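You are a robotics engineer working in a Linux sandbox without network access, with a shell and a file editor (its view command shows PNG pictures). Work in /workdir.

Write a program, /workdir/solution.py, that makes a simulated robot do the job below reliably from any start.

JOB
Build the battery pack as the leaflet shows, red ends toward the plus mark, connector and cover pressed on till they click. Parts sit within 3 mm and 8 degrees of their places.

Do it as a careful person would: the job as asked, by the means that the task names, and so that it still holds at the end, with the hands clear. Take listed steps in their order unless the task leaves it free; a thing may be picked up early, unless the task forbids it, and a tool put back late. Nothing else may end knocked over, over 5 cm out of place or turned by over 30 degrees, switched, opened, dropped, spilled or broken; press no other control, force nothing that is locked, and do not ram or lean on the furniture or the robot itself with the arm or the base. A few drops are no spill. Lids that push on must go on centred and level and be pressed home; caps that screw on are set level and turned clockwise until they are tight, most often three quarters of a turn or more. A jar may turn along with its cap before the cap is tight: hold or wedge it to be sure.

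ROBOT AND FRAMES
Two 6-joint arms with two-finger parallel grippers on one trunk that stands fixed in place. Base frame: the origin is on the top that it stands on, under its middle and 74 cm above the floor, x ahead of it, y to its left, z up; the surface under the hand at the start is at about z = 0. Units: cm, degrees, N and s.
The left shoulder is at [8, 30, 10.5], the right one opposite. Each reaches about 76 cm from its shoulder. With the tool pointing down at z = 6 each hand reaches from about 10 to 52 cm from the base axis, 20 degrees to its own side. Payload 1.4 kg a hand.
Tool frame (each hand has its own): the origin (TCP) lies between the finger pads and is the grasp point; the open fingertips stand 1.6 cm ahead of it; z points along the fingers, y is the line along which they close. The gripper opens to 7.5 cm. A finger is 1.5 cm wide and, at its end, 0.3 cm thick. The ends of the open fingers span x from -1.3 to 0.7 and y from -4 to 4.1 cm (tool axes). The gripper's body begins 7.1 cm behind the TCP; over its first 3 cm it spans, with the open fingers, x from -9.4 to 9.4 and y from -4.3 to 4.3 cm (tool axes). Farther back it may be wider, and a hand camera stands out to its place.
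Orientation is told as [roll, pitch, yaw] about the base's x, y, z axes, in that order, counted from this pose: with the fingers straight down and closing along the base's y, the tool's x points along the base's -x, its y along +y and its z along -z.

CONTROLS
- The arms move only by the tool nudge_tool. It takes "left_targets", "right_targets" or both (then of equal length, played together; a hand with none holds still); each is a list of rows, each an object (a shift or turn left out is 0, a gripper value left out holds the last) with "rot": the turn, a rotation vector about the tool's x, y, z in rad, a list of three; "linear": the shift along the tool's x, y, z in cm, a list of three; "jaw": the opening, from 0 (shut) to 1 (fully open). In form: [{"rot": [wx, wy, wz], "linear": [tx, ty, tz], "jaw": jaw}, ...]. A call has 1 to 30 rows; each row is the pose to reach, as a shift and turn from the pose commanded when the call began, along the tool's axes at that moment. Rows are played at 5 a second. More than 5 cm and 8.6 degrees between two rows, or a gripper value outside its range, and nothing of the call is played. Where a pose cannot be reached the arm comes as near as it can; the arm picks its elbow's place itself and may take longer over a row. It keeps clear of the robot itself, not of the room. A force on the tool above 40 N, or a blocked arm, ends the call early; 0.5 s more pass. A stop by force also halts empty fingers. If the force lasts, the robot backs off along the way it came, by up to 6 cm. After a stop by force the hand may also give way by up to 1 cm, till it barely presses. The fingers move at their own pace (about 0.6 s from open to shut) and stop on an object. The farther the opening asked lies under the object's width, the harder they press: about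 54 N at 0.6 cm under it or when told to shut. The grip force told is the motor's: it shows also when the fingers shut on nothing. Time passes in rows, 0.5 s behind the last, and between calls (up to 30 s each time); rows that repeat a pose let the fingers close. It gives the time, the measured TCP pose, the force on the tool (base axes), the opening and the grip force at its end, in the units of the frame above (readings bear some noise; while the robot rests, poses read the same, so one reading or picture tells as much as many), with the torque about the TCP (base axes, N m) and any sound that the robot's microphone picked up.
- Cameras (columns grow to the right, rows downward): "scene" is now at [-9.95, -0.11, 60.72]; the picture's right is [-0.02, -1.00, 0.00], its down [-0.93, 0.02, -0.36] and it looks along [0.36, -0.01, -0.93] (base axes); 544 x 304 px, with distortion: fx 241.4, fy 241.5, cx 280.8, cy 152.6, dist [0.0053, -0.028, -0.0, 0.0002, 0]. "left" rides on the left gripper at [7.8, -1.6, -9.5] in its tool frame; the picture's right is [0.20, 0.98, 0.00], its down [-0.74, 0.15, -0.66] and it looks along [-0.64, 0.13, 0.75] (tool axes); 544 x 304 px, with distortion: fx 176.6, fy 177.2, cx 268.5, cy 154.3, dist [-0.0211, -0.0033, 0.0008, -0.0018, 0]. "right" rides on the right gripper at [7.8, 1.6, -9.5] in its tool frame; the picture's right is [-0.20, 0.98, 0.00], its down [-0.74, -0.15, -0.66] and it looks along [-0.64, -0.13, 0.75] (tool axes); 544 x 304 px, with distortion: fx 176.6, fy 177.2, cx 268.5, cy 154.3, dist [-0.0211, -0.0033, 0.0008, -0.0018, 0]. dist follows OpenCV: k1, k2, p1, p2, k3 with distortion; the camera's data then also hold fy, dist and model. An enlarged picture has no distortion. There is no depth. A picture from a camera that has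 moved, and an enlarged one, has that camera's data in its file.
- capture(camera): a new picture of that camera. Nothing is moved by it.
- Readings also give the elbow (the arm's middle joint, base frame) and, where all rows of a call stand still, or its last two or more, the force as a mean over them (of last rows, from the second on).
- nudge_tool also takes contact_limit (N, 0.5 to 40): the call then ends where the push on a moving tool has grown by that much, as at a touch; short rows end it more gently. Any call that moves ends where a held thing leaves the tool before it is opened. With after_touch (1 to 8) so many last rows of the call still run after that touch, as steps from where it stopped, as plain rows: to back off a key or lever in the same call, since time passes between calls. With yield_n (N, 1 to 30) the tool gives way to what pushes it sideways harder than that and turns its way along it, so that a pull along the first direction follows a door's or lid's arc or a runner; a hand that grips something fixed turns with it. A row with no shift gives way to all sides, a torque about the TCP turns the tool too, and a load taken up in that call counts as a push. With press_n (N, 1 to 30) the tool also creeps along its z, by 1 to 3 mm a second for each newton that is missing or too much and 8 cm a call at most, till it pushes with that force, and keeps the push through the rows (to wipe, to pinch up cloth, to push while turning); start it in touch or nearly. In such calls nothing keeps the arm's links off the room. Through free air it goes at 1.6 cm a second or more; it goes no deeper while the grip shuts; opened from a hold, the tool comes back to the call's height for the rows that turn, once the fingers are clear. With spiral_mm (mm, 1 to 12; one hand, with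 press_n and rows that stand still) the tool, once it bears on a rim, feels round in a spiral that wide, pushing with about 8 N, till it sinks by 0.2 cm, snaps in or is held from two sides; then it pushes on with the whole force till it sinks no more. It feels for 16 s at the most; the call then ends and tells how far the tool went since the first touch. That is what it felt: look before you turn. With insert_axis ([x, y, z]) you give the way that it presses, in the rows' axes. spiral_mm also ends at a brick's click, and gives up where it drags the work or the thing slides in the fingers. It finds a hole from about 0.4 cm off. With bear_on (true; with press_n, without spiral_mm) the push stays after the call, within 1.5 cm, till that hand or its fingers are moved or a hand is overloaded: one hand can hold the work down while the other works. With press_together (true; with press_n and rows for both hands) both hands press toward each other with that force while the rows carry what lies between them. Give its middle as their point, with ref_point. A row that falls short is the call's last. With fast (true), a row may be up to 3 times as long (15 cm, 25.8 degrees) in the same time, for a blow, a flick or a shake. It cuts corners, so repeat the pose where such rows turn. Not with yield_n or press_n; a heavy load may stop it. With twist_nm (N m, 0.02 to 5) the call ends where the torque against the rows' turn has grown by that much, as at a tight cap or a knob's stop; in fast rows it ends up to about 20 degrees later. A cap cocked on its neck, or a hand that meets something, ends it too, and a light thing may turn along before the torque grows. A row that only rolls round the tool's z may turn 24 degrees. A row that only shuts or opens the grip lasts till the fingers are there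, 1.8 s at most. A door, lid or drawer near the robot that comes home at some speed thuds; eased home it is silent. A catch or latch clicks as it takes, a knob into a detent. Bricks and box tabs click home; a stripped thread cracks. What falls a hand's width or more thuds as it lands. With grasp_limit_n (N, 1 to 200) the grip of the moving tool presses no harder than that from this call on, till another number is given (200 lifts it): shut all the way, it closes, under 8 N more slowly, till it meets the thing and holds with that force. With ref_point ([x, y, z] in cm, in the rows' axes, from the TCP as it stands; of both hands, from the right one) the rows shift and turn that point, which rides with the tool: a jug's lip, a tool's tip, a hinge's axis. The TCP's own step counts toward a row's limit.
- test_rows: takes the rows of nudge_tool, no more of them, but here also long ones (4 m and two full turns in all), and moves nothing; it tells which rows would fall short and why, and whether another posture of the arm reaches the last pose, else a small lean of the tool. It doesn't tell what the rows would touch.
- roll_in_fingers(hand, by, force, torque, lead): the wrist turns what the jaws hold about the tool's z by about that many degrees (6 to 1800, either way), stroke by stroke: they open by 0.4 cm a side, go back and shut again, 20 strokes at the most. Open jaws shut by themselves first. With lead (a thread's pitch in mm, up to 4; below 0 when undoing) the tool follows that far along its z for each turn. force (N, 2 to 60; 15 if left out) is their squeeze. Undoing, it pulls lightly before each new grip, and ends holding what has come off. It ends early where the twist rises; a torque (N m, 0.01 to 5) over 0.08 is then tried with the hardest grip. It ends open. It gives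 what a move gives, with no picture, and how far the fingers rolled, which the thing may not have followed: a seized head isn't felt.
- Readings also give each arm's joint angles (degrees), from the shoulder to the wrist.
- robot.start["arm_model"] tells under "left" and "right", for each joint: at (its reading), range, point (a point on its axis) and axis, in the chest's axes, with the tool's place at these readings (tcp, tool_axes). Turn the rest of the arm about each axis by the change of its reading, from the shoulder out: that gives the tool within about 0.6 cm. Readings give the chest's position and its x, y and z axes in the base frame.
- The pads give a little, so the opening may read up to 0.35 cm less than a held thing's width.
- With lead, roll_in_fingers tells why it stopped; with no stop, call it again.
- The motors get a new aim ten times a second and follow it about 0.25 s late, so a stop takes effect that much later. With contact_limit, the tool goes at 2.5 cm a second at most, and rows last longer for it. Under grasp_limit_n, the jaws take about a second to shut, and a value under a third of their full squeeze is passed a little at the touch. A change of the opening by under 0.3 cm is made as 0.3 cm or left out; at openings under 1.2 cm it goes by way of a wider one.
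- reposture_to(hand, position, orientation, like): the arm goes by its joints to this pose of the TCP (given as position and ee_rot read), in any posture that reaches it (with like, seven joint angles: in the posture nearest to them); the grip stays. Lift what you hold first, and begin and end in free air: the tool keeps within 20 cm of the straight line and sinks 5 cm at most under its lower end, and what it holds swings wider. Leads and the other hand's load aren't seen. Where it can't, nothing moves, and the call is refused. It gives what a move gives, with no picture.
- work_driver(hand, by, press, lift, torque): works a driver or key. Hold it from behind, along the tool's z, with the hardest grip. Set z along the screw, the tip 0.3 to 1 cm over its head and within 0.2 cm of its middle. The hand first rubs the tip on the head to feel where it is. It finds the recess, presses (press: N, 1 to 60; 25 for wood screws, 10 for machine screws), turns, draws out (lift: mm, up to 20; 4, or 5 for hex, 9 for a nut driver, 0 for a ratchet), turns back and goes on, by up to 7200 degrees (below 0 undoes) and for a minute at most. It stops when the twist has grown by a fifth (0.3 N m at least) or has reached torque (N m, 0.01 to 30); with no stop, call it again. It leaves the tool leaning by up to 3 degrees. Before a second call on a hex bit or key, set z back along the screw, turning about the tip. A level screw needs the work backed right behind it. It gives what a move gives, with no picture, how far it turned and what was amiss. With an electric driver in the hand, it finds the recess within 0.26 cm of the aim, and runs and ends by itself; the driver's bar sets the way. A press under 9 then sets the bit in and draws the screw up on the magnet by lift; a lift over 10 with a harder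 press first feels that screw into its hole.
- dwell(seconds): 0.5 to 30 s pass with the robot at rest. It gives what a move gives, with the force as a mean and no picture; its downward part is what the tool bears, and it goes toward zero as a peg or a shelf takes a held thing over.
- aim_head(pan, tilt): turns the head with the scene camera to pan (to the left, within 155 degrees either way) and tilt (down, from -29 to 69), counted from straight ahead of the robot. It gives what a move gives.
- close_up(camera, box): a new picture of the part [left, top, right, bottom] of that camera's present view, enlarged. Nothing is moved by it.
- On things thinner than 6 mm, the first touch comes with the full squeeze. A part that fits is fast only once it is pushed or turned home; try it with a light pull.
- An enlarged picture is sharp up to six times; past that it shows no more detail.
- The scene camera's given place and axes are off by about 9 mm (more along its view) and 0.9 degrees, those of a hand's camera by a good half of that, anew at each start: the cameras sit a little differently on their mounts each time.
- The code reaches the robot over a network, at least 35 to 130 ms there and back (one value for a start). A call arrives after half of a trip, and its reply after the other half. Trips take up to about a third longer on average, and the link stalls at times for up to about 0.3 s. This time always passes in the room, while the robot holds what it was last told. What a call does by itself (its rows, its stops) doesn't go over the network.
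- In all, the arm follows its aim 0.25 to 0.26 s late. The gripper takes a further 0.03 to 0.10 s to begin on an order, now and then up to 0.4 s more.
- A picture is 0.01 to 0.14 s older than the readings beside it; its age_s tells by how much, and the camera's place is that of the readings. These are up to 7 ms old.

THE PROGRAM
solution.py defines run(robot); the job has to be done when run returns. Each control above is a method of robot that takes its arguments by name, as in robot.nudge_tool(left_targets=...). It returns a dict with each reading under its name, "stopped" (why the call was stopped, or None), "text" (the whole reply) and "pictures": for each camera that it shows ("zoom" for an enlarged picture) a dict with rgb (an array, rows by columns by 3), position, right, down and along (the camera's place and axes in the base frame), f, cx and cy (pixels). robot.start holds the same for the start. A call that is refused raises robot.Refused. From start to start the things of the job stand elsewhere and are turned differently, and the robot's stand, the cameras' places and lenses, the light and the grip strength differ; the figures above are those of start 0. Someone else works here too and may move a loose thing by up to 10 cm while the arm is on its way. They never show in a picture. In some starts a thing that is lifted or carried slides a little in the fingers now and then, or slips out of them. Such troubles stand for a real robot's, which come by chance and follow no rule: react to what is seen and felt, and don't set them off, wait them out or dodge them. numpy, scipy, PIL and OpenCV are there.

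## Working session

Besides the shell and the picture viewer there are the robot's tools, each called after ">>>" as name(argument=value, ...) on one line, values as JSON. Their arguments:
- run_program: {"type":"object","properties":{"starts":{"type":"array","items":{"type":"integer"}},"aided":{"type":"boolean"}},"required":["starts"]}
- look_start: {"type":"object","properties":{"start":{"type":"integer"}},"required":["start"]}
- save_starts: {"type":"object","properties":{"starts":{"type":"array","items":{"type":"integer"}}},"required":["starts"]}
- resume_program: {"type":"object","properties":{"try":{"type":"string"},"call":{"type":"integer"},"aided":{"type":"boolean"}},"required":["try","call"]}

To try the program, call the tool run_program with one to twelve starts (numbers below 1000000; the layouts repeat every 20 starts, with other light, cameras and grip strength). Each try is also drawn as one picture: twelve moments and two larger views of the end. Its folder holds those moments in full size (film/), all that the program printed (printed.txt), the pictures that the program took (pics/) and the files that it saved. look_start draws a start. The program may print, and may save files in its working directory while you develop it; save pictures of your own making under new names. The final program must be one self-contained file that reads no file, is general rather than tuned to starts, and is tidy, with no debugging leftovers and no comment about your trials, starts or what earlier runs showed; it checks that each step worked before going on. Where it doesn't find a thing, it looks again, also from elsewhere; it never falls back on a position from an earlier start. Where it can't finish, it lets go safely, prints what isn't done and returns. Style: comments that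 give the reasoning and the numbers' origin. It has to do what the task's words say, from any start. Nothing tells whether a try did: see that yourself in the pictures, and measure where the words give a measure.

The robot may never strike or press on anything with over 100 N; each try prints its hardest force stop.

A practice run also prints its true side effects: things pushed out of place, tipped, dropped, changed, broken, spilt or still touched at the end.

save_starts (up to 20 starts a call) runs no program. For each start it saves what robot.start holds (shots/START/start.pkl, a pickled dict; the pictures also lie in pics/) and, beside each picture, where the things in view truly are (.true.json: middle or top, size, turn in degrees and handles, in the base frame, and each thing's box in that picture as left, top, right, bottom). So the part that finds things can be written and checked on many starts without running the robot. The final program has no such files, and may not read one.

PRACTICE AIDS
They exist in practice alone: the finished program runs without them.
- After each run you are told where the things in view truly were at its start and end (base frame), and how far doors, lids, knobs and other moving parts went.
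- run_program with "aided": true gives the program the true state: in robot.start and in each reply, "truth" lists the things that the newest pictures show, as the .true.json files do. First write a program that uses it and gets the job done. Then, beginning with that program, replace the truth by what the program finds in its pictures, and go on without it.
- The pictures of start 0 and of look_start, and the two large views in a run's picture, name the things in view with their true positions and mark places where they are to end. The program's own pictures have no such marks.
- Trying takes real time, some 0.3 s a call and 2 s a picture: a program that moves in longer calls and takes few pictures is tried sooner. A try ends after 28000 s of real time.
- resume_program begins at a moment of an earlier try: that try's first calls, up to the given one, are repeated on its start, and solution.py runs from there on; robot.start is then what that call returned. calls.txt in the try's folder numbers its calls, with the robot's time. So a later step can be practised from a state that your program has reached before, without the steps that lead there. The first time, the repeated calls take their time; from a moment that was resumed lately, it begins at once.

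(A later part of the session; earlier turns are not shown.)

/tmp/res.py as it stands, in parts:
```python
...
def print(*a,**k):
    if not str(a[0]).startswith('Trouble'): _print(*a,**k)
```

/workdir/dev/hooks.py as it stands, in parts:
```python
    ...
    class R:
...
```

View /tmp/o.png

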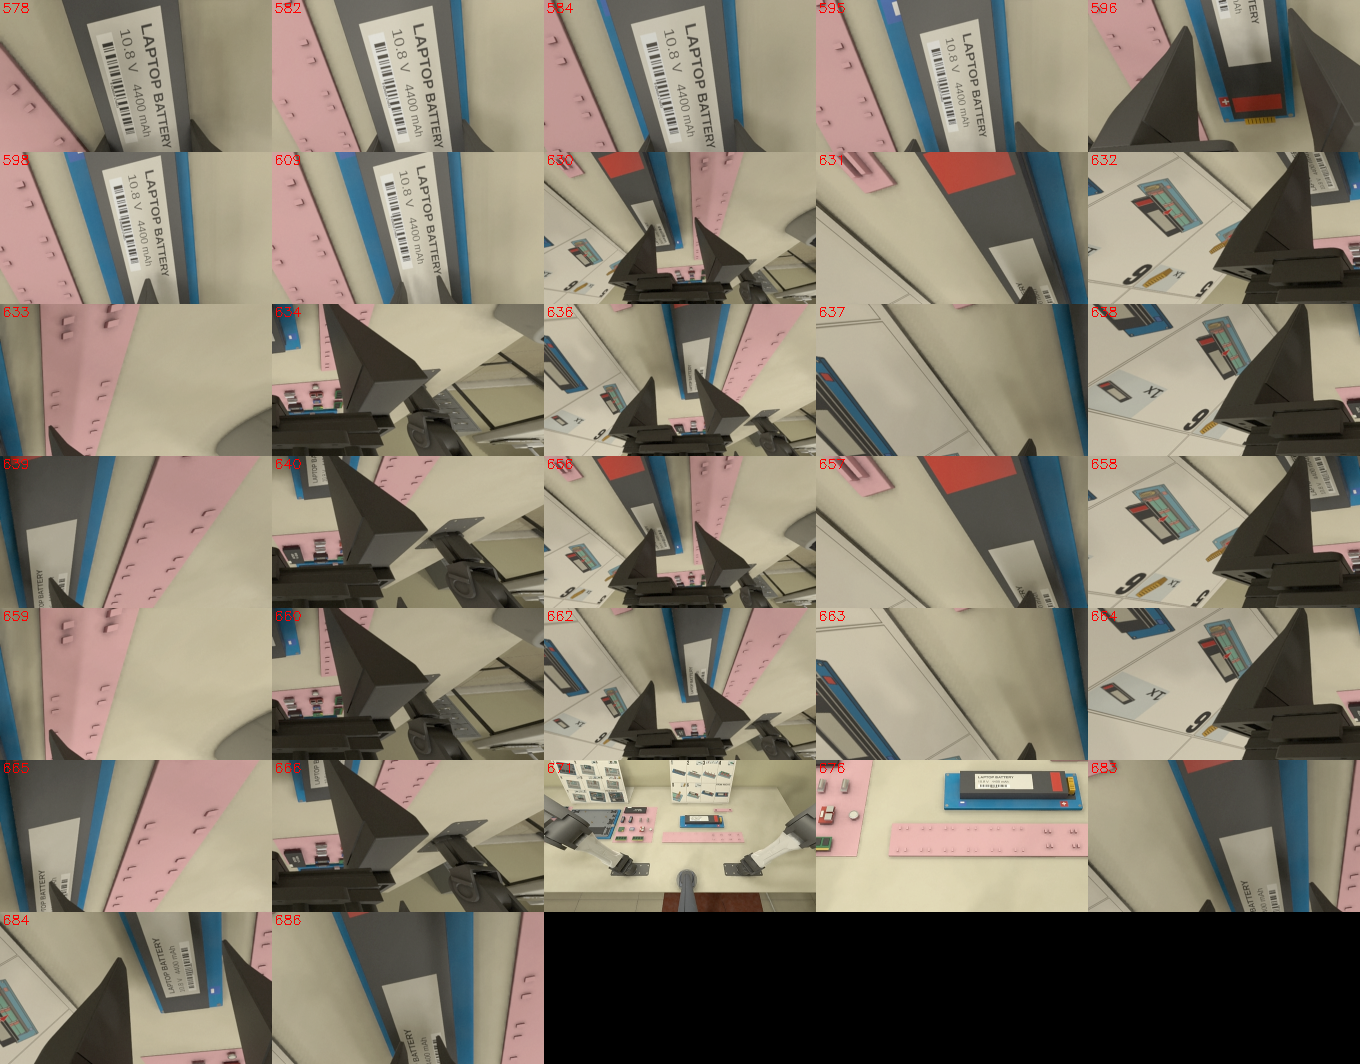

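```bash
cd /workdir && md5sum solution.py dev/final_c.py && wc -l solution.py && python3 -m py_compile solution.py && echo compiled && grep -nE "open\(|np\.load|pickle|imread|imwrite|truth|\.save\(" solution.py; grep -niE "start [0-9]|trial|earlier run|debug|TODO" solution.py; ls
```

```text
629b72287bb042cc5fe5eff2d28206f2  solution.py
629b72287bb042cc5fe5eff2d28206f2  dev/final_c.py
2079 solution.py
compiled
891:    # -- from readings to the truth and back
__pycache__
dev
mk.sh
mont.py
notes.txt
pics
res.sh
runs
shots
solution.py
start0
```

```bash
cd /workdir && grep -n "^def \|^class \|^    def " solution.py | head -200; ls dev/src; wc -l dev/src/*
```

```text
29:class Trouble(Exception):
32:    def __init__(self, message, stray=None):
39:def frame(at=(0, 0, 0), axes=np.eye(3)):
46:def turn(vector):
51:def carry(pose, points):
58:def shifted(pose, by):
63:def displaced(step, pivot):
68:def between(a, b):
74:def moved(pose, step):
80:def unit(v):
84:def angle(a, b):
97:class Solid:
103:    def __init__(self, corners, colour, radius=0., is_print=False, plain=False):
120:def box(x, y, z, colour, **options):
124:def centred(size, colour, **options):
128:def prism(axis, span, middle, radius, colour, sides=24, **options):
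135:def rod(a, b, radius):
143:class Shape:
146:    def __init__(self, solids):
163:    def posed(self, pose):
168:    def skin(self):
184:    def clearance(self, pose, points, far=3.):
193:    def cast(self, pose, eye, rays, skip=None):
219:def lit(colour, normal, rays=None, ground=None):
235:def rib(x, y, top=RIM, lead=(1, 1, 1, 1)):
242:def jig_shape():
270:def board_shape():
276:def plate_shape(colour):
281:def cell_shape():
288:def connector_shape():
294:def cover_shape():
311:def finger_section(side, gap, height, inner, outer):
318:def fingers_shape(gap):
329:def hand_points(gap):
350:def camera_pose(picture):
356:def chroma(colour):
362:def contrast(step):
367:def table_colour(picture):
377:def lens(picture):
381:def stitched(tiles):
400:class View:
403:    def __init__(self, picture, white, pose):
410:    def eye(self):
413:    def rays(self, pixels):
417:    def project(self, points):
421:    def shows(self, pixels, margin=2):
424:    def sample(self, pixels, blur=.7):
431:def cast_all(things, eye, rays):
441:def outline(shape, pose, view, others, spacing):
487:def edge_candidates(view, pixels, normal, before, behind, reach):
512:class Fit:
521:    def __init__(self, shape, guess, views, others, spread, pivot=None, reaches=(10, 4, 2.5)):
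535:    def measure(self, shape, view, others, reach):
548:    def solve(self, lever, place, score, reach, search):
590:def ramp(value, nought, one):
594:class Search:
597:    def __init__(self, view, supports):
610:    def hide(self, things):
618:    def likeness(self, colour):
637:    def match(self, colour, points):
643:    def score(self, shape, key, poses, thinning=1):
667:    def climb(self, shape, key, pose, second=None):
685:    def rested(self, shape, poses):
693:    def find(self, shape, key, region):
735:    def patches(self, mask, height, bridged):
745:    def clearings(self, points):
752:    def pads(self):
759:    def leaflets(self):
792:def skew(vectors):
796:class Linkage:
799:    def __init__(self, start, side):
807:    def forward(self, joints):
822:    def inverse(self, goals):
845:class Arm:
853:    def __init__(self, rig, side):
865:    def reading(self, name):
869:    def read(self):
874:    def joints(self):
878:    def gap(self):
881:    def grips(self, width):
885:    def unload(self):
893:    def error_terms(self, joints):
901:    def error(self, joints):
908:    def learn(self, true_hand):
919:    def move_origin(self, by):
925:    def hand(self):
929:    def fingers(self):
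933:    def tips(self):
937:    def limbs(self):
943:    def look(self, points=None, zoom=1.):
946:    def hands_at(self, joints):
949:    def solve(self, hands):
960:    def rows(self, poses, longest=(4.5, 8)):
969:    def targets(self, rows, gap=None):
976:    def play(self, poses, gap=None, longest=(4.5, 8)):
993:    def relax(self):
1003:    def set_gap(self, gap):
1009:    def shift(self, by, **options):
1013:    def trim(self, hand, tolerance=.05):
1033:class Rig:
1036:    def __init__(self, robot):
1045:    def partner(self, arm):
1048:    def call(self, name, **arguments):
1056:    def look(self, camera, pose=None, points=None, zoom=1.):
1099:class Kind:
1109:    def __init__(self, name, shape, key, depth, slides, entry, proud, room=.8, catch=0, keyed=False):
1137:    def span(self, grasp):
1141:    def opening(self, grasp, wider=AMPLE):
1144:    def raised(self, poses, height=SAFE):
1150:class Part:
1151:    def __init__(self, kind, pose):
1176:def things(parts):
1180:def clearance(group, points, far=3.):
1185:def surest(fits):
1189:def around(shape, pose, margin):
1195:class Job:
1196:    def __init__(self, robot):
1210:    def others(self, *but):
1215:    def tall(self):
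1220:    def find_jig(self, view):
1235:    def survey(self):
1247:    def fit_loose(self, kind, guess, view, others, doubt=1):
1254:    def fit_along(self, kind, pose, view, others, doubt=1):
1261:    def identify(self, search, kind, region, others):
1271:    def collect(self, view, hidden):
1285:    def credible(self, kind, pose, merit):
1292:    def look_round(self, arm):
1295:    def known(self, kind):
1298:    def taken(self, kind, pose, but=None):
1303:    def comb(self, kind):
1314:    def near_work(self, points):
1319:    def calibrate(self, arm):
1335:    def anchor(self, arm, view):
1358:    def sight_jig(self, arm, view):
1361:    def touch_jig(self, arm):
1381:    def meet_jig(self, arm):
1415:    def sight_part(self, arm, part, view):
1440:    def sight_load(self, arm, view, first=False):
1454:    def still_there(self, arm, part):
1460:    def look_at_tips(self, arm, kind=CELL):
1467:    def distrust(self, arm, hands):
1473:    def efforts(self, arm, kind, grasps, poses, obstacles, wider=AMPLE):
1498:    def clear_places(self, part):
1513:    def plan(self, seats):
1548:    def routes(start, end):
1561:    def leeway(self, hands, readings, points, robot=ROBOT):
1567:    def swing(self, arm, end, gap=None):
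1590:    def travel(self, arm, hand, gap=None):
1597:    def park(self, but=None):
1604:    def rise(self, arm, height=SAFE):
1615:    def step_aside(self, arm, kind, hand):
1624:    def feel(self, arm, level):
1636:    def sound(self, arm, part):
1646:    def pick(self, arm, part, grasp):
1668:    def take_hold(self, arm, part):
1681:    def line_up(self, arm, pose):
1696:    def work_in(self, arm, pose):
1737:    def looks_seated(self, arm, part, hand):
1747:    def handiest(self, part):
1759:    def poise(self, part, gap):
1767:    def feels_seated(self, part):
1774:    def press_home(self, part):
1789:    def place(self, arm, seat, pose, grasp):
1798:    def check(self, seat, arm, hand):
1814:    def set_down(self, arm, pose):
1826:    def free_hands(self):
1843:    def look_twice(self, part):
1867:    def may_rest(self, kind, pose):
1878:    def guesses(self, part, first, second):
1895:    def locate(self, part):
1916:    def fetch(self, looker, part):
1942:    def meeting(self, giver, taker):
1967:    def hand_over(self, giver):
1997:    def retrieve(self):
2017:    def advance(self):
2038:    def build(self):
2060:    def withdraw(self):
2070:def run(robot):
00_head.py
10_shapes.py
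20_vision.py
25_search.py
30_arm.py
40_job.py
    86 dev/src/00_head.py
   259 dev/src/10_shapes.py
   237 dev/src/20_vision.py
   198 dev/src/25_search.py
   303 dev/src/30_arm.py
  1013 dev/src/40_job.py
  2096 total
```

```bash
cd /workdir && sed -n 1095,1175p solution.py && sed -n 1620,1845p solution.py
```

```text
          for i, a in enumerate(np.arange(9) * np.pi / 4)]
HALF_TURN, TOPPLE, BACK = turn(180 * Z), turn(90 * X), frame(-7 * Z)


class Kind:
    """A sort of part: how to know it, hold it and set it in.

    depth: how far the fingertips reach down its sides. slides: places for them along it,
    toward the camera, the best first. entry: the height that its foot has to clear.
    proud: felt to stay higher than this over its seat, it has caught on a wall.
    room: how much wider than the part the fingers may open at the seat. catch: how high
    its catch, if it has one, holds it over its seat till it is pressed.
    """

    def __init__(self, name, shape, key, depth, slides, entry, proud, room=.8, catch=0, keyed=False):
        self.name, self.shape, self.key, self.entry, self.proud = name, shape, key, entry, proud
        self.release, self.catch = shape.size[1] + room, catch
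        # A long part is carried higher: its end must clear the pack even if it tilts by 15 degrees.
        self.carried = max(SAFE, PACK + shape.size[0] / 2 * np.sin(np.radians(15)))
        self.turns = np.array([HERE] if keyed else [HERE, HALF_TURN])
        self.width, self.halo = shape.size[1], Shape([centred(shape.size + .4, WHITE)])
        holds = [(yaw, slide, .5 * rank) for yaw in (0, 180) for rank, slide in enumerate(slides)]
        if shape.size[0] < 5:       # a short part can be shifted about by its ends, too
            holds += [(90, 0, 1), (-90, 0, 1)]
        grasps, costs = [], []
        for (yaw, slide, cost), lean in itertools.product(holds, (0, 8, -8, 16, -16, 25, -25, 34, -34)):
            # Leaning about the closing line gains reach; the tip's lower corner keeps its depth.
            height = shape.high[2] - depth + np.ptp(TIP_X) / 2 * abs(np.sin(np.radians(lean)))
            grasps.append(turn(yaw * Z) @ frame((slide, 0, height), np.diag([1, -1, -1]))
                          @ turn(lean * Y) @ frame(-TIP_MIDDLE))
            costs.append(cost + (lean / 14) ** 2)
        self.grasps, self.costs = np.array(grasps), np.array(costs)
        self.endwise = np.abs(self.grasps[:, 0, 1]) > .5
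        self.upright, self.forms = self, [self]
        if shape.size[2] > 2 * self.width:
            # A thin part topples when it falls. Flat, it is a kind of its own. To leave room for
            # the other hand it is held near an end or, better still, by both ends.
            end = shape.size[0] / 2 - .6
            flat = Kind(name, shape.posed(TOPPLE), key, self.width - .05, (end, -end), entry, proud)
            flat.upright, flat.costs = self, flat.costs + 3 * (flat.endwise.any() & ~flat.endwise)
            self.forms.append(flat)

    def span(self, grasp):
        """The part's size between the fingers."""
        return self.shape.size[np.abs(grasp[:3, 1]).argmax()]

    def opening(self, grasp, wider=AMPLE):
        return min(self.span(grasp) + wider, WIDE)

    def raised(self, poses, height=SAFE):
        """The poses with the part's foot at a height."""
        foot = carry(poses, self.shape.box)[..., 2].min(-1)
        return shifted(poses, np.maximum(height - foot, 0)[..., None] * Z)


class Part:
    def __init__(self, kind, pose):
        self.kind, self.pose = kind, pose
        self.home = pose            # where it last stood free


BOARD = Kind("board", board_shape(), GREEN, .72, (0, 2.4, -2.4, 4.5, -4.5), RIM, .35)
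PLATES = {name: Kind(f"{name} plate", plate_shape(colour), colour, .72, (0, .6, -.6), RIM, .35)
          for name, colour in (("blue", BLUE), ("white", WHITE), ("red", RED))}
CELL = Kind("cell", cell_shape(), TEAL, 1.22, (0, .8, -.8), FLOOR + 1.8, .85, room=.35, keyed=True)
CONNECTOR = Kind("connector", connector_shape(), YELLOW, .7, (0, .5, -.5), SOCKET_RIM, .3, catch=.15)
COVER = Kind("cover", cover_shape(), RED, .85, (1, 2.5, 4, 6), FLOOR + 1.8, .6, catch=.15, keyed=True)

# The leaflet's steps, each with its parts and their seats. The plus mark is at -y.
TO_PLUS = turn(-90 * Z)
STEPS = [
    [Part(BOARD, frame((BOARD_X, 0, FLOOR + .9)) @ TO_PLUS)],
    [Part(PLATES[name], frame((-.365, PLATE_PITCH * place, FLOOR + .9)))
     for name, place in (("blue", 1.5), ("white", .5), ("white", -.5), ("red", -1.5))],
    [Part(CELL, frame((RIB_X + CHANNEL_PITCH * x, PLATE_PITCH * y, FLOOR + .9)) @ TO_PLUS)
     for x in (.5, -.5) for y in (1, 0, -1)],
    [Part(CONNECTOR, frame((0, SOCKET_Y, FLOOR + .8)))],
    [Part(COVER, frame((0, 0, RIM + .6)) @ TO_PLUS)],
]


        readings, _, room = arm.solve(stands)
        good = (room > 1) & (self.leeway(stands, readings, np.vstack(hand_points(WIDE))) > 2.2)
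        self.travel(arm, stands[np.argmax(good | (0, 0, 1))], WIDE)

    def feel(self, arm, level):
        """Sets the fingertips on what lies under them, with about 3 N; tells how far over
        a level that is, or without end if the arm was stopped on the way."""
        landed = arm.shift((level - .7 - arm.tips[:, 2].min()) * Z, longest=(.4, 8))
        if not landed:
            # Near its own body the robot cuts a move short. If it allows one more small step
            # and the hand doesn't follow, it was the ground that held the hand back.
            height = arm.read[2, 3]
            landed = arm.shift(-.4 * Z) and height - arm.read[2, 3] < .1
        arm.relax()
        return arm.tips[:, 2].min() - level if landed else np.inf

    def sound(self, arm, part):
        """How much higher than thought the ground beside a part is, if it is free to touch.
        The hand is never 0.9 cm off, so then it has met something else."""
        ground = part.pose[2, 3] + part.kind.shape.low[2]
        landed = arm.tips + (ground + .35 - arm.tips[:, 2].min()) * Z
        if clearance(self.others(part), landed) < .25:
            return 0
        over = self.feel(arm, ground)
        return over if over < .9 else 0

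    def pick(self, arm, part, grasp):
        """Takes a part up, unless it turns out to lie elsewhere."""
        kind = part.kind
        self.step_aside(arm, kind, kind.raised(part.pose) @ grasp)
        view = arm.look(around(kind.shape, part.pose, 1), 2 if kind.shape.size[0] > 10 else 2.6)
        if not self.sight_part(arm, part, view):
            return
        over = kind.shape.high[2] - carry(grasp, TIP * Z)[2] + .5
        self.travel(arm, kind.raised(part.pose) @ grasp, kind.opening(grasp))
        arm.trim(shifted(part.pose @ grasp, over * Z), .1)
        if not self.still_there(arm, part):
            return self.rise(arm)
        if kind is not COVER:
            sight = part.pose[:3, 3] - view.eye
            part.pose = shifted(part.pose, sight / sight[2] * self.sound(arm, part))
        arm.trim(part.pose @ grasp, .07)
        self.take_hold(arm, part)
        self.loose.remove(part)
        part.home = part.pose
        self.sight_load(arm, self.look_at_tips(arm, kind), first=True)
        self.rise(arm)

    def take_hold(self, arm, part):
        kind = part.kind
        arm.set_gap(0)
        # The pads square the part up and centre it.
        grip = inv(arm.hand) @ part.pose
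        square = Rotation.align_vectors([Y], [grip[:3, :3] @ np.round(grip[1, :3])])[0].as_matrix()
        grip = frame(grip[:3, 3] * (1, 0, 1), square @ grip[:3, :3])
        # Shut on a part, the fingers press with about 54 N.
        if not arm.grips(kind.span(inv(grip))) or arm.reading("grasp_force") < 20:
            arm.set_gap(kind.opening(inv(grip)))
            raise Trouble(f"the fingers didn't close on the {kind.name}", part)
        arm.load, arm.grip = part, grip

    def line_up(self, arm, pose):
        """Brings the held part just over a pose. The readings are good for a short way only,
        so it is looked at till the last correction is a small one."""
        kind = arm.load.kind
        goal = kind.raised(pose, kind.entry + .45)
        for _ in range(4):
            view = self.look_at_tips(arm, kind)
            self.sight_jig(arm, view)
            self.sight_load(arm, view)
            miss = carry(arm.hand @ arm.grip, kind.shape.box) - carry(goal, kind.shape.box)
            near = np.abs(miss).max() < .5
            arm.trim(goal @ inv(arm.grip), .04 if near else .15)
            if near:
                return

    def work_in(self, arm, pose):
        """Lowers the held part into its seat.

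        The soft arm gives about 5 N for each centimetre that the command lies beyond what it
        touches. A part that bears on a wall jams when it is dragged, so it is lifted and
        set on again a little aside.
        """
        kind = arm.load.kind
        self.travel(arm, kind.raised(pose, kind.carried) @ inv(arm.grip))
        depth = min(kind.entry - carry(pose, kind.shape.box)[:, 2].min(), 1.8)
        away = -unit(np.cross(np.cross(Z, arm.hand[:3, 0]), Z))
        # Glare lengthens the part's near end, so it seems 0.06 cm nearer the camera than it
        # is. A plate's far wall has no lead-in, so plates keep 0.05 toward the near one.
        aim = shifted(pose, -.06 * away * (kind is not COVER) - .05 * X * (kind in PLATES.values()))
        wall, limit = 0, kind.proud
        for tap, (along, across) in enumerate(TAPS):
            self.line_up(arm, shifted(aim, along * away + across * np.cross(Z, away)))
            down = (arm.hand @ arm.grip)[2, 3] - pose[2, 3] + max(.9 - depth, 0)
            arm.shift(-down * Z, longest=(.25, 8))
            if kind is not CELL:
                arm.play(shifted(arm.commanded, WIGGLE))
            arm.relax()
            held = arm.hand @ arm.grip
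            miss = between(pose, held)
            if norm(miss[:2]) < .6 and miss[2] < limit:
                return
            # A wall's top is felt 0.1 cm too high. If it seems higher still, the part hangs
            # lower than thought, and so lies farther along the camera's line of sight.
            ray, lower = held[:3, 3] - (arm.hand @ arm.mount)[:3, 3], miss[2] - depth - .1
            if tap == 0 and lower > .12:
                arm.grip = inv(arm.hand) @ shifted(held, -ray / ray[2] * min(lower, .5))
            height = between(pose, arm.hand @ arm.grip)[2]
            if height > kind.proud:
                # Heights may all be felt too high or too low. A wall's top, once felt, shows
                # that: the seat lies well under it.
                wall = max(wall, height)
                limit = np.clip(wall - depth + kind.catch + .1, kind.proud, kind.proud + .2)
                limit = min(limit, wall - .2)
            arm.shift(max(depth + .6 - height, .5) * Z)
        raise Trouble(f"the {kind.name} doesn't go into its seat")

    def looks_seated(self, arm, part, hand):
        self.rise(arm)
        self.step_aside(arm, part.kind, shifted(hand, 3 * Z))
        view = arm.look(around(part.kind.shape, part.pose, 0), 2.)
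        self.sight_jig(arm, view)
        fit = Fit(part.kind.shape, part.pose, [view], [arm.fingers, *self.others(part)],
                  (.05, .003, .3, .03, 2, .03), part.pose, (16, 6, 3))
        # With one end on a wall a part slopes by 4 degrees or more.
        return -.4 < fit.step[2] < .2 + part.kind.catch and abs(fit.step[4]) < 3 and fit.quality > .15

    def handiest(self, part):
        """An arm, and its hand's pose with the fingertips on the middle of a part's top. The
        arm at work and its present posture are the best known."""
        kind = part.kind
        touches = shifted(kind.grasps, kind.shape.high * Z - carry(kind.grasps, TIP_MIDDLE[None])[:, 0])
        cost = np.array([self.efforts(arm, kind, touches, part.pose[None], [])[0] + kind.costs
                         + 5 * (arm is not self.busy)
                         + norm(between(arm.hand, part.pose @ touches)[:, 3:], axis=1) / 30
                         for arm in self.rig.arms])
        a, t = np.unravel_index(cost.argmin(), cost.shape)
        return self.rig.arms[a], part.pose @ touches[t]

    def poise(self, part, gap):
        """Brings fingertips over the middle of a part's top."""
        arm, hand = self.handiest(part)
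        self.travel(arm, part.kind.raised(part.pose) @ inv(part.pose) @ hand, gap)
        self.sight_jig(arm, self.look_at_tips(arm, part.kind))
        arm.trim(shifted(hand, 1.2 * Z), .07)
        return arm, hand

    def feels_seated(self, part):
        """With one end on a wall, a part's middle stands 0.45 cm too high."""
        arm, _ = self.poise(part, 0)
        over = self.feel(arm, carry(part.pose, part.kind.shape.high * Z)[2])
        self.rise(arm)
        return abs(over - part.kind.catch) < .3

    def press_home(self, part):
        """Presses on the part's middle; true once its catch is heard. Through a grip the
        bending wrist would prise it up again, and on a single point it would tip; so the
        fingertips stand on it, a little apart."""
        arm, hand = self.poise(part, .4 * part.kind.width)
        for _ in range(16):
            # Catches take at 24 N at the most; the robot stops itself at 40 N.
            if self.rig.latched or arm.reading("wrist_force")[2] > 30:
                break
            drift = np.clip(between(hand, arm.hand)[:3], -.2, .2) * (1, 1, 0)
            arm.shift(-.7 * Z - drift, longest=(.25, 8))
        arm.relax()
        self.rise(arm)
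        return self.rig.latched

    def place(self, arm, seat, pose, grasp):
        part = arm.load
        self.rig.latched = False
        self.work_in(arm, pose)
        arm.set_gap(part.kind.release)
        part.pose, arm.load = pose, None
        self.built.append(part)
        self.unchecked = seat, arm, pose @ grasp

    def check(self, seat, arm, hand):
        """Makes sure of the part that was set in last. If it doesn't sit, it is taken out."""
        part, kind = self.built[-1], seat.kind
        # A picture tells heights poorly, so touch has the last word; but not on the connector,
        # whose middle rises too little when one end rides on the socket's low rim.
        seated = (self.looks_seated(arm, part, hand)
                  or kind is not CONNECTOR and self.feels_seated(part))
        if seated and (not kind.catch or self.press_home(part)):
            self.open.remove(seat)
            self.unchecked = None
            return
        self.unchecked, self.stray = None, self.built.pop()
        if looker := self.locate(part):
            self.fetch(looker, part)
        raise Trouble(f"the {kind.name} doesn't sit in its seat")

    def set_down(self, arm, pose):
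        """Stands the held part on the table and lets it go."""
        part = arm.load
        self.travel(arm, part.kind.raised(pose) @ inv(arm.grip))
        arm.trim(shifted(pose, .7 * Z) @ inv(arm.grip), .2)
        arm.shift(-1.6 * Z, longest=(.25, 8))
        arm.relax()
        arm.set_gap(part.kind.opening(inv(arm.grip)))
        part.pose, arm.load = pose, None
        self.loose.append(part)
        self.rise(arm)

    def free_hands(self):
        """Gets the hands up and empty, whatever has gone wrong."""
        for arm in self.rig.arms:
            self.rise(arm, 8)       # over the arms' feet, too
            if not (part := arm.load):
                continue
            places = np.array([*self.clear_places(part), part.home])
            cost = self.efforts(arm, part.kind, inv(arm.grip)[None], places, self.others())
            if part.kind is COVER and np.isinf(cost.min()):     # it has no room but on the pack
                self.place(arm, self.open[0], self.open[0].pose, inv(arm.grip))
                self.rise(arm)
            else:
                cost[-1] = 10       # its old place is the second choice
                self.set_down(arm, places[cost.argmin()])

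    # -- getting back what has fallen

    def look_twice(self, part):
        """An arm, and its searches of two views of a part's place, from 4.5 cm to either side.
        Where the place is hard to reach they are taken from nearer the jig's front."""
```

```bash
cd /workdir && sed -n 1990,2079p solution.py; ls runs | tail -5; d=$(ls -d runs/*077*/*10668* runs/077*10668* 2>/dev/null | head -1); echo $d; ls $d; cat $d/printed.txt
```

```text
            self.take_hold(taker, part)
            giver.load = None
            giver.set_gap(giver.gap + 1.2)
        finally:
            for arm in sorted((giver, taker), key=lambda arm: arm.load is not None):
                arm.play([arm.commanded @ BACK])

    def retrieve(self):
        """Sees to a stray part. It may have fallen into a seat, or stand well where it is."""
        part = self.stray
        if arm := self.locate(part):
            kind, corners = part.kind, carry(part.pose, part.kind.shape.box)
            seats = [(seat, pose) for seat in self.open for pose in seat.pose @ kind.turns
                     if seat.kind is kind
                     and np.all(np.abs(between(pose, part.pose)) < (.35, .35, .45, 8, 8, 8))]
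            if seats:
                seat, part.pose = seats[0]
                self.built.append(part)
                self.unchecked = seat, *self.handiest(part)
            # A thin part's roll is hard to tell from above, and the pads right up to 30 degrees.
            elif (kind is not kind.upright or np.any(np.abs(part.pose[2, :2]) > (.14, .5))
                  or corners[:, 2].min() > .9 or JIG.clearance(HERE, corners).min() < 1):
                self.fetch(arm, part)
        self.stray = None

    # -- the whole job

    def advance(self):
        """Brings one more part to its seat, or nearer to it."""
        seats = next(seats for step in STEPS if (seats := [seat for seat in step if seat in self.open]))
        kind = seats[0].kind
        if not self.known(kind):
            self.comb(kind)
        for _ in range(3):
            arm, part, grasp, seat, pose = self.plan(seats)
            self.failures.append((arm, part.pose @ grasp))
            self.pick(arm, part, grasp)
            if arm.load:
                break
        else:
            raise Trouble(f"the {kind.name} keeps turning up elsewhere")
        self.failures[-1] = arm, pose @ grasp
        if seat:
            self.place(arm, seat, pose, grasp)
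        else:
            self.set_down(arm, pose)
        self.failures.pop()

    def build(self):
        """After any trouble the hands are freed and the table is looked over anew."""
        for _ in range(TROUBLES):
            try:
                self.free_hands()
                if self.stray:
                    self.retrieve()
                    self.free_hands()
                self.survey()
                for arm in self.rig.arms:
                    if not arm.met_jig:
                        self.meet_jig(arm)
                while self.open:
                    if not self.unchecked:
                        self.advance()
                    if self.unchecked:
                        self.check(*self.unchecked)
                return
            except self.rig.mishaps as mishap:
                print(f"Trouble: {mishap}.")
                self.stray = getattr(mishap, "stray", None) or self.stray

    def withdraw(self):
        """Lets go of what is still held and takes the hands clear."""
        for _ in range(3):
            with contextlib.suppress(*self.rig.mishaps):
                self.free_hands()
                self.park()
                return
        print("Not done: the hands aren't clear.")


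def run(robot):
    job = Job(robot)
    try:
        job.build()
    finally:
        job.withdraw()
    if job.open:
        print("Not done:", ", ".join(seat.kind.name for seat in job.open))
    else:
        print("The pack is built.")
077_start10647
077_start10668
077_start10689
077_start10718
077_start10739
runs/077_start10668
calls.txt
film
film.png
pics
printed.txt
solution.py
Trouble: the cover has slipped out of the fingers.
Trouble: the cover is held back by something.
The pack is built.
```

```bash
cd /workdir && sed -n 555,625p runs/077_start10668/calls.txt | cut -c1-330; grep -n "latched" solution.py; sed -n 1033,1056p solution.py; sed -n 976,1012p solution.py
```

```text
555 702.6 s nudge_tool
556 703.5 s nudge_tool
557 704.7 s nudge_tool
558 705.6 s nudge_tool
559 707.2 s nudge_tool
560 708.0 s reposture_to
561 708.9 s nudge_tool
562 710.0 s nudge_tool
563 710.1 s close_up
564 711.3 s nudge_tool
565 712.3 s nudge_tool
566 713.4 s nudge_tool
567 714.5 s nudge_tool
568 715.7 s nudge_tool
569 716.9 s nudge_tool
570 718.0 s nudge_tool
571 719.1 s nudge_tool
572 720.3 s nudge_tool
573 721.5 s nudge_tool
574 722.6 s nudge_tool
575 723.8 s nudge_tool
576 724.9 s nudge_tool
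577 726.0 s nudge_tool
578 727.2 s nudge_tool
579 728.0 s reposture_to
580 729.0 s nudge_tool
581 738.6 s nudge_tool
582 740.0 s nudge_tool
583 740.0 s close_up
584 740.1 s close_up
585 740.1 s close_up
586 740.1 s close_up
587 740.2 s close_up
588 742.8 s nudge_tool
589 742.8 s close_up
590 742.9 s close_up
591 742.9 s close_up
592 743.0 s close_up
593 743.0 s close_up
594 748.2 s nudge_tool
595 749.3 s nudge_tool
596 750.3 s nudge_tool
597 751.2 s nudge_tool
598 752.3 s nudge_tool
599 753.6 s nudge_tool
600 754.4 s reposture_to
601 756.0 s nudge_tool
602 757.2 s nudge_tool
603 758.0 s reposture_to
604 759.2 s nudge_tool
605 759.9 s nudge_tool
606 761.5 s nudge_tool
607 766.0 s nudge_tool
608 766.0 s close_up
609 766.0 s close_up
610 766.1 s close_up
611 766.1 s close_up
612 766.2 s close_up
613 768.8 s nudge_tool
614 768.9 s close_up
615 768.9 s close_up
616 769.0 s close_up
617 769.0 s close_up
618 769.1 s close_up
619 774.0 s nudge_tool
620 775.1 s nudge_tool
621 781.0 s nudge_tool
622 782.1 s aim_head
623 782.1 s close_up
624 782.2 s close_up
625 782.3 s close_up
1040:        self.base, self.latched = HERE, False
1053:            self.latched = sound != "pop"
1781:            if self.rig.latched or arm.reading("wrist_force")[2] > 30:
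1787:        return self.rig.latched
1791:        self.rig.latched = False
class Rig:
    """The robot: its calls, its newest readings and its cameras."""

    def __init__(self, robot):
        self.robot, self.readings = robot, dict(robot.start)
        self.cameras = robot.start["pictures"]
        self.tints = {name: table_colour(picture) for name, picture in self.cameras.items()}
        self.base, self.latched = HERE, False
        # A picture that shows too little can leave the sums without a solution: a ValueError.
        self.mishaps = Trouble, robot.Refused, ValueError
        self.arms = [Arm(self, side) for side in ("left", "right")]

    def partner(self, arm):
        return self.arms[1 - self.arms.index(arm)]

    def call(self, name, **arguments):
        reply = getattr(self.robot, name)(**arguments)
        self.readings.update(reply)
        # A catch snaps as it takes and pops as it lets go.
        for sound in re.findall("snap|click|pop", "".join(re.findall("heard:.*", reply["text"]))):
            self.latched = sound != "pop"
        return reply

    def look(self, camera, pose=None, points=None, zoom=1.):
    def play(self, poses, gap=None, longest=(4.5, 8)):
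        """Commands read poses; true if nothing stopped the arm short of the last one."""
        rows = self.rows(poses, longest)
        while rows:
            batch, rows = rows[:30], rows[30:]
            reply = self.rig.call("nudge_tool", **self.targets(batch, gap))
            stopped = reply["stopped"] or "as far as the arm can" in reply["text"]
            self.commanded = batch[-1]
            if stopped:
                self.relax()
            if self.load and gap is None and not self.grips(self.load.kind.span(inv(self.grip))):
                part = self.unload()
                raise Trouble(f"the {part.kind.name} has slipped out of the fingers", part)
            if stopped:
                return False
        return True

    def relax(self):
        """Commands the pose that is read. That takes the force off whatever the hand bears
        on; and after a press or a stop it is the only way to know the command again."""
        self.commanded = self.read
        try:
            self.rig.call("reposture_to", hand=self.side, position=self.reading("position"),
                          orientation=self.reading("ee_rot"), like=self.reading("joint angles"))
        except self.rig.robot.Refused:
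            pass

    def set_gap(self, gap):
        """A stop by force halts the fingers as well, so then they are told again."""
        for _ in range(3):
            if self.play([self.commanded] * 2, gap):
                return

    def shift(self, by, **options):
        """A straight move from the commanded pose."""
        return self.play([shifted(self.commanded, by @ self.rig.base[:3, :3])], **options)
```

```bash
cd /workdir && sed -n 1843,1942p solution.py; cat notes.txt | head -50; ls dev; cat mk.sh; cat res.sh
```

```text
    def look_twice(self, part):
        """An arm, and its searches of two views of a part's place, from 4.5 cm to either side.
        Where the place is hard to reach they are taken from nearer the jig's front."""
        place, ways = part.pose, np.array(list(itertools.product(range(0, 180, 30), (0, 5, 10))))
        spots = (*place[:2, 3], SAFE + 1.2) + ways[:, 1:] * unit((-10, 0, 0) - place[:3, 3] * (1, 1, 0))
        yaws = np.degrees(np.arctan2(place[1, 0], place[0, 0])) + ways[:, :1]
        pairs = (frame(spots) @ turn(yaws * Z))[:, None] @ frame(np.outer((-4.5, 4.5), Y))
        cost = np.array([self.efforts(arm, CELL, CELL.grasps, np.vstack(pairs), [], WIDE)
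                         .reshape(len(pairs), 2, -1).sum(1) + CELL.costs + (arm is not self.busy)
                         + 3 * np.sin(np.radians(ways[:, :1])) + ways[:, 1:] for arm in self.rig.arms])
        a, pair, grasp = np.unravel_index(cost.argmin(), cost.shape)
        arm, searches = self.rig.arms[a], []
        for hand in pairs[pair] @ CELL.grasps[grasp]:
            self.failures.append((arm, hand))
            self.travel(arm, hand, WIDE)
            self.failures.pop()
            view = arm.look(zoom=1.9)
            # The jig makes the view more exact, unless the cover hides an unknown part of it.
            if JIG.clearance(HERE, place[None, :3, 3], 9) < 6 and part.kind is not COVER:
                self.sight_jig(arm, view)
            searches.append(Search(view, []))
            searches[-1].hide([arm.fingers, *self.tall, *[(p.kind.halo, p.pose) for p in self.loose]])
        return arm, searches

    def may_rest(self, kind, pose):
        """Whether a part could lie so: the right way up for its kind, on something and in nothing."""
        def gap(*but):
            others = [TABLE_TOP, *self.others(*but)]
            skins = np.vstack([carry(at, shape.skin[0]) for shape, at in others])
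            return min(clearance(others, carry(pose, kind.shape.skin[0])),
                       clearance([(kind.shape, pose)], skins))

        inside = self.built if kind is COVER else []        # the cover is hollow
        return pose[2, 2] > .6 and gap() < .7 and gap(*inside) > -.55 and not self.taken(kind, pose)

    def guesses(self, part, first, second):
        """Kinds and rough poses for a stray part: in a seat, or within 13 cm of where it was
        lost, on the table, the jig, the case or the cells."""
        def near(points):
            return norm((points - part.pose[:3, 3])[..., :2], axis=-1) < 13

        yield from ((seat.kind, seat.pose) for seat in self.open
                    if seat.kind is part.kind.upright and near(seat.pose[:3, 3]))
        for kind, level in itertools.product(part.kind.upright.forms, (.01, FLOOR, RIM, FLOOR + 1.8)):
            first.supports = [(Shape([centred((400, 400, level), TABLE)]), frame(level / 2 * Z))]
            found = [pose for pose, _ in first.find(kind.shape, kind.key, near)]
            for pose in [pose for pose in found if not self.taken(kind, pose)][:2]:
                pose = first.climb(kind.shape, kind.key, pose, second)[-1]
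                if kind is CELL:        # it is round, so any side may count as its top
                    pose = pose @ turn(np.degrees(np.arctan2(-pose[2, 1], pose[2, 2])) * X)
                yield from ((kind, pose), (kind, pose @ HALF_TURN))

    def locate(self, part):
        """Finds how a stray part lies; gives the arm that has seen it, if any."""
        self.loose = [other for other in self.loose if other is not part]
        for _ in range(2):
            arm, searches = self.look_twice(part)
            found = []
            for kind, guess in self.guesses(part, *searches):
                fit = Fit(kind.shape, guess, [search.view for search in searches], self.others(),
                          (.2, .15, .2, .1 if kind is CELL else 5, 2, 2), guess)
                shares = [s.score(kind.shape, kind.key, fit.pose[None])[1] for s in searches]
                merit, way = np.mean(shares) * fit.quality, norm(between(part.pose, fit.pose)[:2])
                if merit > .2 and self.may_rest(kind, fit.pose):
                    found.append((merit - .01 * way, way, kind, fit.pose))      # nearer is likelier
            if not found:
                self.phantoms.append(part)
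                return None
            _, way, part.kind, part.pose = max(found, key=lambda f: f[0])
            if way < 4:         # else it is looked at from nearer
                break
        return arm

    def fetch(self, looker, part):
        """Takes a part up however it lies, and turns it upright. It may lie among other things,
        so the fingers open only a little wider than it is."""
        kind, wider = part.kind, (1.2, .5)
        cost = np.array([[self.efforts(arm, kind, kind.grasps, part.pose[None], self.others(), w)[0]
                          + kind.costs + 2 * (arm is not looker) - w for w in wider]
                         for arm in self.rig.arms])
        if np.isinf(cost.min()):
            raise Trouble(f"no grasp reaches the {kind.name}")
        a, w, g = np.unravel_index(cost.argmin(), cost.shape)
        arm, grasp = self.rig.arms[a], kind.grasps[g]
        self.failures.append((arm, part.pose @ grasp))
        over = kind.shape.high[2] - carry(grasp, TIP * Z)[2] + .7
        hover = part.pose @ frame(over * Z)
        self.travel(arm, kind.raised(hover) @ grasp, kind.opening(grasp, wider[w]))
        arm.trim(hover @ grasp, .07)
        # A flat part has to be taken right at the ground, so the fingers go on till they bear.
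        arm.shift(-(over + .5 * (kind is not kind.upright)) * part.pose[:3, 2], longest=(.4, 8))
        arm.relax()
        self.take_hold(arm, part)
        self.rise(arm)
        self.sight_load(arm, self.look_at_tips(arm, kind), first=True)
        if kind is not kind.upright:
            self.hand_over(arm)
        self.stray = None

    def meeting(self, giver, taker):
ba0.pkl
ba0.py
ba1.pkl
ba1.py
ba1_pre.pkl
calls.py
col.py
coverbias.py
cs.pkl
dn.sh
drop.py
ds.py
ed.py
ev.py
exp0.py
final_a.py
final_b.py
final_c.py
final_check.py
fing.pkl
fing.py
fing2.pkl
fing2.py
first.py
firsts.pkl
ft.py
hist.py
hooks.py
kin1.py
leftroc.py
lib.py
lv.py
misseat.py
model.py
ov.py
parts0.pkl
parts0.py
parts1.py
parts2.py
parts3.pkl
parts3.py
parts4.py
pr.py
routes.py
sba.py
slides.py
src
src_v1
src_v10
src_v11
src_v12
src_v13
src_v2
src_v3
src_v4
src_v5
src_v6
src_v7
src_v8
src_v9
st.py
state.py
survey.py
surveys.pkl
t1.py
t2.py
t3.py
t4.py
t5.py
t6.py
t7.py
t8.py
t9.py
tomo.py
tools.py
topple.py
tr.py
unused.py
#!/bin/bash
cd /workdir; if [ "$1" = final ]; then cat dev/src/*.py | sed '/^ *note(/d' > solution.py; else cat dev/src/*.py dev/hooks.py $@ > solution.py; fi; python3 -m py_compile solution.py
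cd /tmp; OMP_NUM_THREADS=1 python3 - <<'E'
import pickle,runpy
g=runpy.run_path('/workdir/solution.py')
if 'note' in g: g['note']('x'); g['print']('ok') if 'print' in g else 0
import builtins,dis,types
def names(c):
    for i in dis.get_instructions(c):
        if i.opname=='LOAD_GLOBAL': yield i.argval
    for k in c.co_consts:
        if isinstance(k,types.CodeType): yield from names(k)
bad={n for n in names(compile(open('/workdir/solution.py').read(),'s','exec')) if n not in g and not hasattr(builtins,n)}
if bad: print('UNDEFINED',bad)
E
#!/bin/bash
cd /workdir; d=$1; echo "_RESUME=('$d',$2)" > /tmp/res.py; [ -n "$3" ] && cat $3 >> /tmp/res.py; ./mk.sh /tmp/res.py; echo $d
```

```bash
cd /workdir && cat dev/hooks.py | head -120; sed -n 640,720p runs/077_start10668/calls.txt | tr '\n' ';' | cut -c1-2500; wc -l runs/077_start10668/calls.txt; head -3 runs/077_start10668/calls.txt
cat > solution.py <<'E'
import numpy as np
from scipy.spatial.transform import Rotation as R
def run(robot):
    r = robot.start
    print(r["text"][:1500])
    side = min(("left", "right"), key=lambda s: r[s + "_position"][2])
    for i in range(14):
        M = R.from_euler("xyz", r[side + "_ee_rot"], degrees=True).as_matrix() @ np.diag([-1, 1, -1])
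        d = M.T @ np.array([0, 0, -.7])
        r = robot.nudge_tool(**{side + "_targets": [{"linear": list(d * k / 3)} for k in (1, 2, 3)]})
        print(i, r[side + "_position"], r[side + "_ee_rot"], r[side + "_wrist_force"], r["stopped"],
              [l for l in r["text"].splitlines() if "heard" in l])
        if r[side + "_wrist_force"][2] > 34: break
E
```

```text
# ======== dev hooks
import pickle, sys, time, traceback
np.set_printoptions(precision=2, suppress=True, linewidth=200)
_LOG=open('notes.txt','w'); _FITS=[]; _N=[0]; _T0=time.time(); _CALLS=[]
def note(*a): print('[%d]'%_N[0],*a,file=_LOG,flush=True)
def _name(shape):
    for k in (BOARD,CELL,CONNECTOR,COVER,*PLATES.values()):
        if k.shape is shape: return k.name
        if k.forms[-1].shape is shape: return 'lying '+k.name
    return 'jig' if shape is JIG or shape is BED else 'fingers'
def _tag(shape): return _name(shape) if _name(shape)!='fingers' else shape.solids
_call=Rig.call
def _c(self,name,**k):
    r=_call(self,name,**k); _N[0]+=1
    _CALLS.append((name,k,{**{a:b for a,b in r.items() if a!='pictures'},'est':[(_name(a.load.kind.shape),a.hand,a.grip) for a in getattr(self,'arms',[]) if a.load],'base':self.base[:3,3]}))
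    if name not in('close_up','test_rows'):
        odd=[l for l in r['text'].split('\n') if not re.match(r'(stops so far|clock|left_|right_|chest|head pan|(left|right) joints allow)',l)]
        if odd: note('   !',name,' | '.join(odd)[:420])
    return r
Rig.call=_c
_vi=View.__init__
def _v(self,*a): _vi(self,*a); self.n=_N[0]
View.__init__=_v
_sv0=Fit.solve
def _s(self,lever,*a,**k):
    self.count=len(lever);_sv0(self,lever,*a,**k)
Fit.solve=_s;Fit.count=0
_init=Fit.__init__; _VIEWS={}
def _i(self,shape,guess,views,others,spread,*a,**k):
    _init(self,shape,guess,views,others,spread,*a,**k)
    for v in views[::-1]:
      if not hasattr(v,'saved'):
        v.saved=1; cv2.imwrite('v%03d.png'%v.n,np.clip(v.image[...,::-1]*160,0,255).astype(np.uint8))
    _FITS.append(dict(more=[(w.n,w.f,w.centre,w.pose.copy()) for w in views[1:]],n=v.n,f=v.f,c=v.centre,view=v.pose.copy(),shape=_tag(shape),guess=guess,pose=self.pose,spread=spread,a=a,k=k,q=self.quality,
        others=[(_tag(s),p) for s,p in others],by=sys._getframe(1).f_code.co_name))
    if (self.spread[0]>.07 or _FITS[-1]['by']!='fitted') and _FITS[-1]['by'] not in('<genexpr>','fit_loose','sight_load'): note('   fit%d %s %s q%.2f n%d'%(len(_FITS)-1,_FITS[-1]['by'],_name(shape),self.quality,self.count),self.step)
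Fit.__init__=_i
def _wrap(cls,name,after=None):
    f=getattr(cls,name)
    def g(self,*a,**k):
        if not after: note(name,*[getattr(x,'side',None) or x.kind.name for x in a if isinstance(x,(Arm,Part))],'t=%d'%(time.time()-_T0))
        r=f(self,*a,**k)
        if after: after(self,r,*a)
        return r
    setattr(cls,name,g)
for _n in('meet_jig','pick','place','comb','set_down','retrieve','hand_over'): _wrap(Job,_n)
_wrap(Job,'survey',lambda s,r,*a:note('survey base',s.rig.base[:3,3],len(s.pads),len(s.leaflets),[(p.kind.name,*p.pose[:2,3].round(1).tolist()) for p in s.loose]))
_wrap(Job,'plan',lambda s,r,*a:note('plan',r[0].side,r[1].kind.name,r[1].pose[:3,3],'grasp',r[2][:3,3],r[2][:3,2],'seat' if r[3] else 'detour seat',r[4][:3,3]))
_wrap(Arm,'set_gap',lambda s,r,g,*a:note('   gap',round(g,2),'->',s.gap,s.reading('grasp_force')))
_KINDS={k.name:k for k in (BOARD,CELL,CONNECTOR,COVER,*PLATES.values())}; _SEATS=[s for st in STEPS for s in st]; _STATES={}; _RESUME=None
_ARM=('met_jig','commanded','mount','stiffness','evidence','last_joints','last_rest')
_plan=Job.plan
def _p(self,*a,**k):
    if not any(a.load for a in self.rig.arms):
        import copy
        _STATES[_N[0]]=copy.deepcopy(dict(arms=[{k:getattr(a,k) for k in _ARM} for a in self.rig.arms],base=self.rig.base,readings={k:v for k,v in self.rig.readings.items() if k!='pictures'},
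          loose=[(p.kind.name,p.pose) for p in self.loose],built=[(p.kind.name,p.pose) for p in self.built],open=[_SEATS.index(s) for s in self.open],
          pads=[(s.solids[0].corners,p) for s,p in self.pads],leaflets=[(s.solids[0].corners,p) for s,p in self.leaflets],busy=self.busy and self.busy.side,head_mount=self.head_mount,clearings=self.clearings))
    return _plan(self,*a,**k)
Job.plan=_p
_jinit=Job.__init__
def _ji(self,robot):
    if not _RESUME:
        _STATES['start']=robot.start;return _jinit(self,robot)
    S=pickle.load(open('/workdir/runs/%s/states.pkl'%_RESUME[0],'rb'));s=S[_RESUME[1]];_STATES['start']=S['start'];_N[0]=_RESUME[1];_CALLS.extend([('x',{},{})]*_N[0])
    class R:
        start=S['start']
        def __getattr__(_,n): return getattr(robot,n)
    _jinit(self,R());r=self.rig;r.readings.update(s['readings']);r.base=s['base']
    for a,d in zip(r.arms,s['arms']): a.__dict__.update({'met_jig':True,**d})
    self.loose,self.built=([Part(_KINDS[n],p) for n,p in s[k]] for k in('loose','built'));self.open=[_SEATS[i] for i in s['open']]
    self.pads=[(Shape([Solid(c,PINK)]),p) for c,p in s['pads']];self.leaflets=[(Shape([Solid(c,WHITE)]),p) for c,p in s['leaflets']]
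    self.head_mount=s['head_mount'];self.clearings=s.get('clearings');self.busy={a.side:a for a in r.arms}.get(s['busy'])
Job.__init__=_ji
_survey=Job.survey
def _sv(self):
    if _RESUME and not hasattr(self,'resumed'): self.resumed=True;return
    _survey(self)
Job.survey=_sv
_ALWAYS_FEEL=False
_ls=Job.looks_seated
def _l(self,arm,part,hand):
    r=_ls(self,arm,part,hand)
    return r and not (_ALWAYS_FEEL and not part.kind.catch)
Job.looks_seated=_l
_run=run
def run(robot):
    try: _run(robot)
    except Exception as e:
        note(traceback.format_exc()); print(repr(e))
    finally:
        note('end t=%d'%(time.time()-_T0)); pickle.dump(_CALLS,open('calls.pkl','wb')); pickle.dump(_STATES,open('states.pkl','wb')); pickle.dump([{**d,'shape':d['shape'] if isinstance(d['shape'],str) else [(s.corners,s.colour,s.radius) for s in d['shape']],'others':[(s if isinstance(s,str) else [(x.corners,x.colour,x.radius) for x in s],p) for s,p in d['others']]} for d in _FITS],open('fits.pkl','wb'))
640 795.2 s nudge_tool;641 796.0 s reposture_to;642 796.7 s nudge_tool;643 797.5 s nudge_tool;644 798.6 s nudge_tool;645 804.4 s nudge_tool;
645 runs/077_start10668/calls.txt
1 0.8 s nudge_tool
2 1.5 s nudge_tool
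3 5.2 s nudge_tool
```

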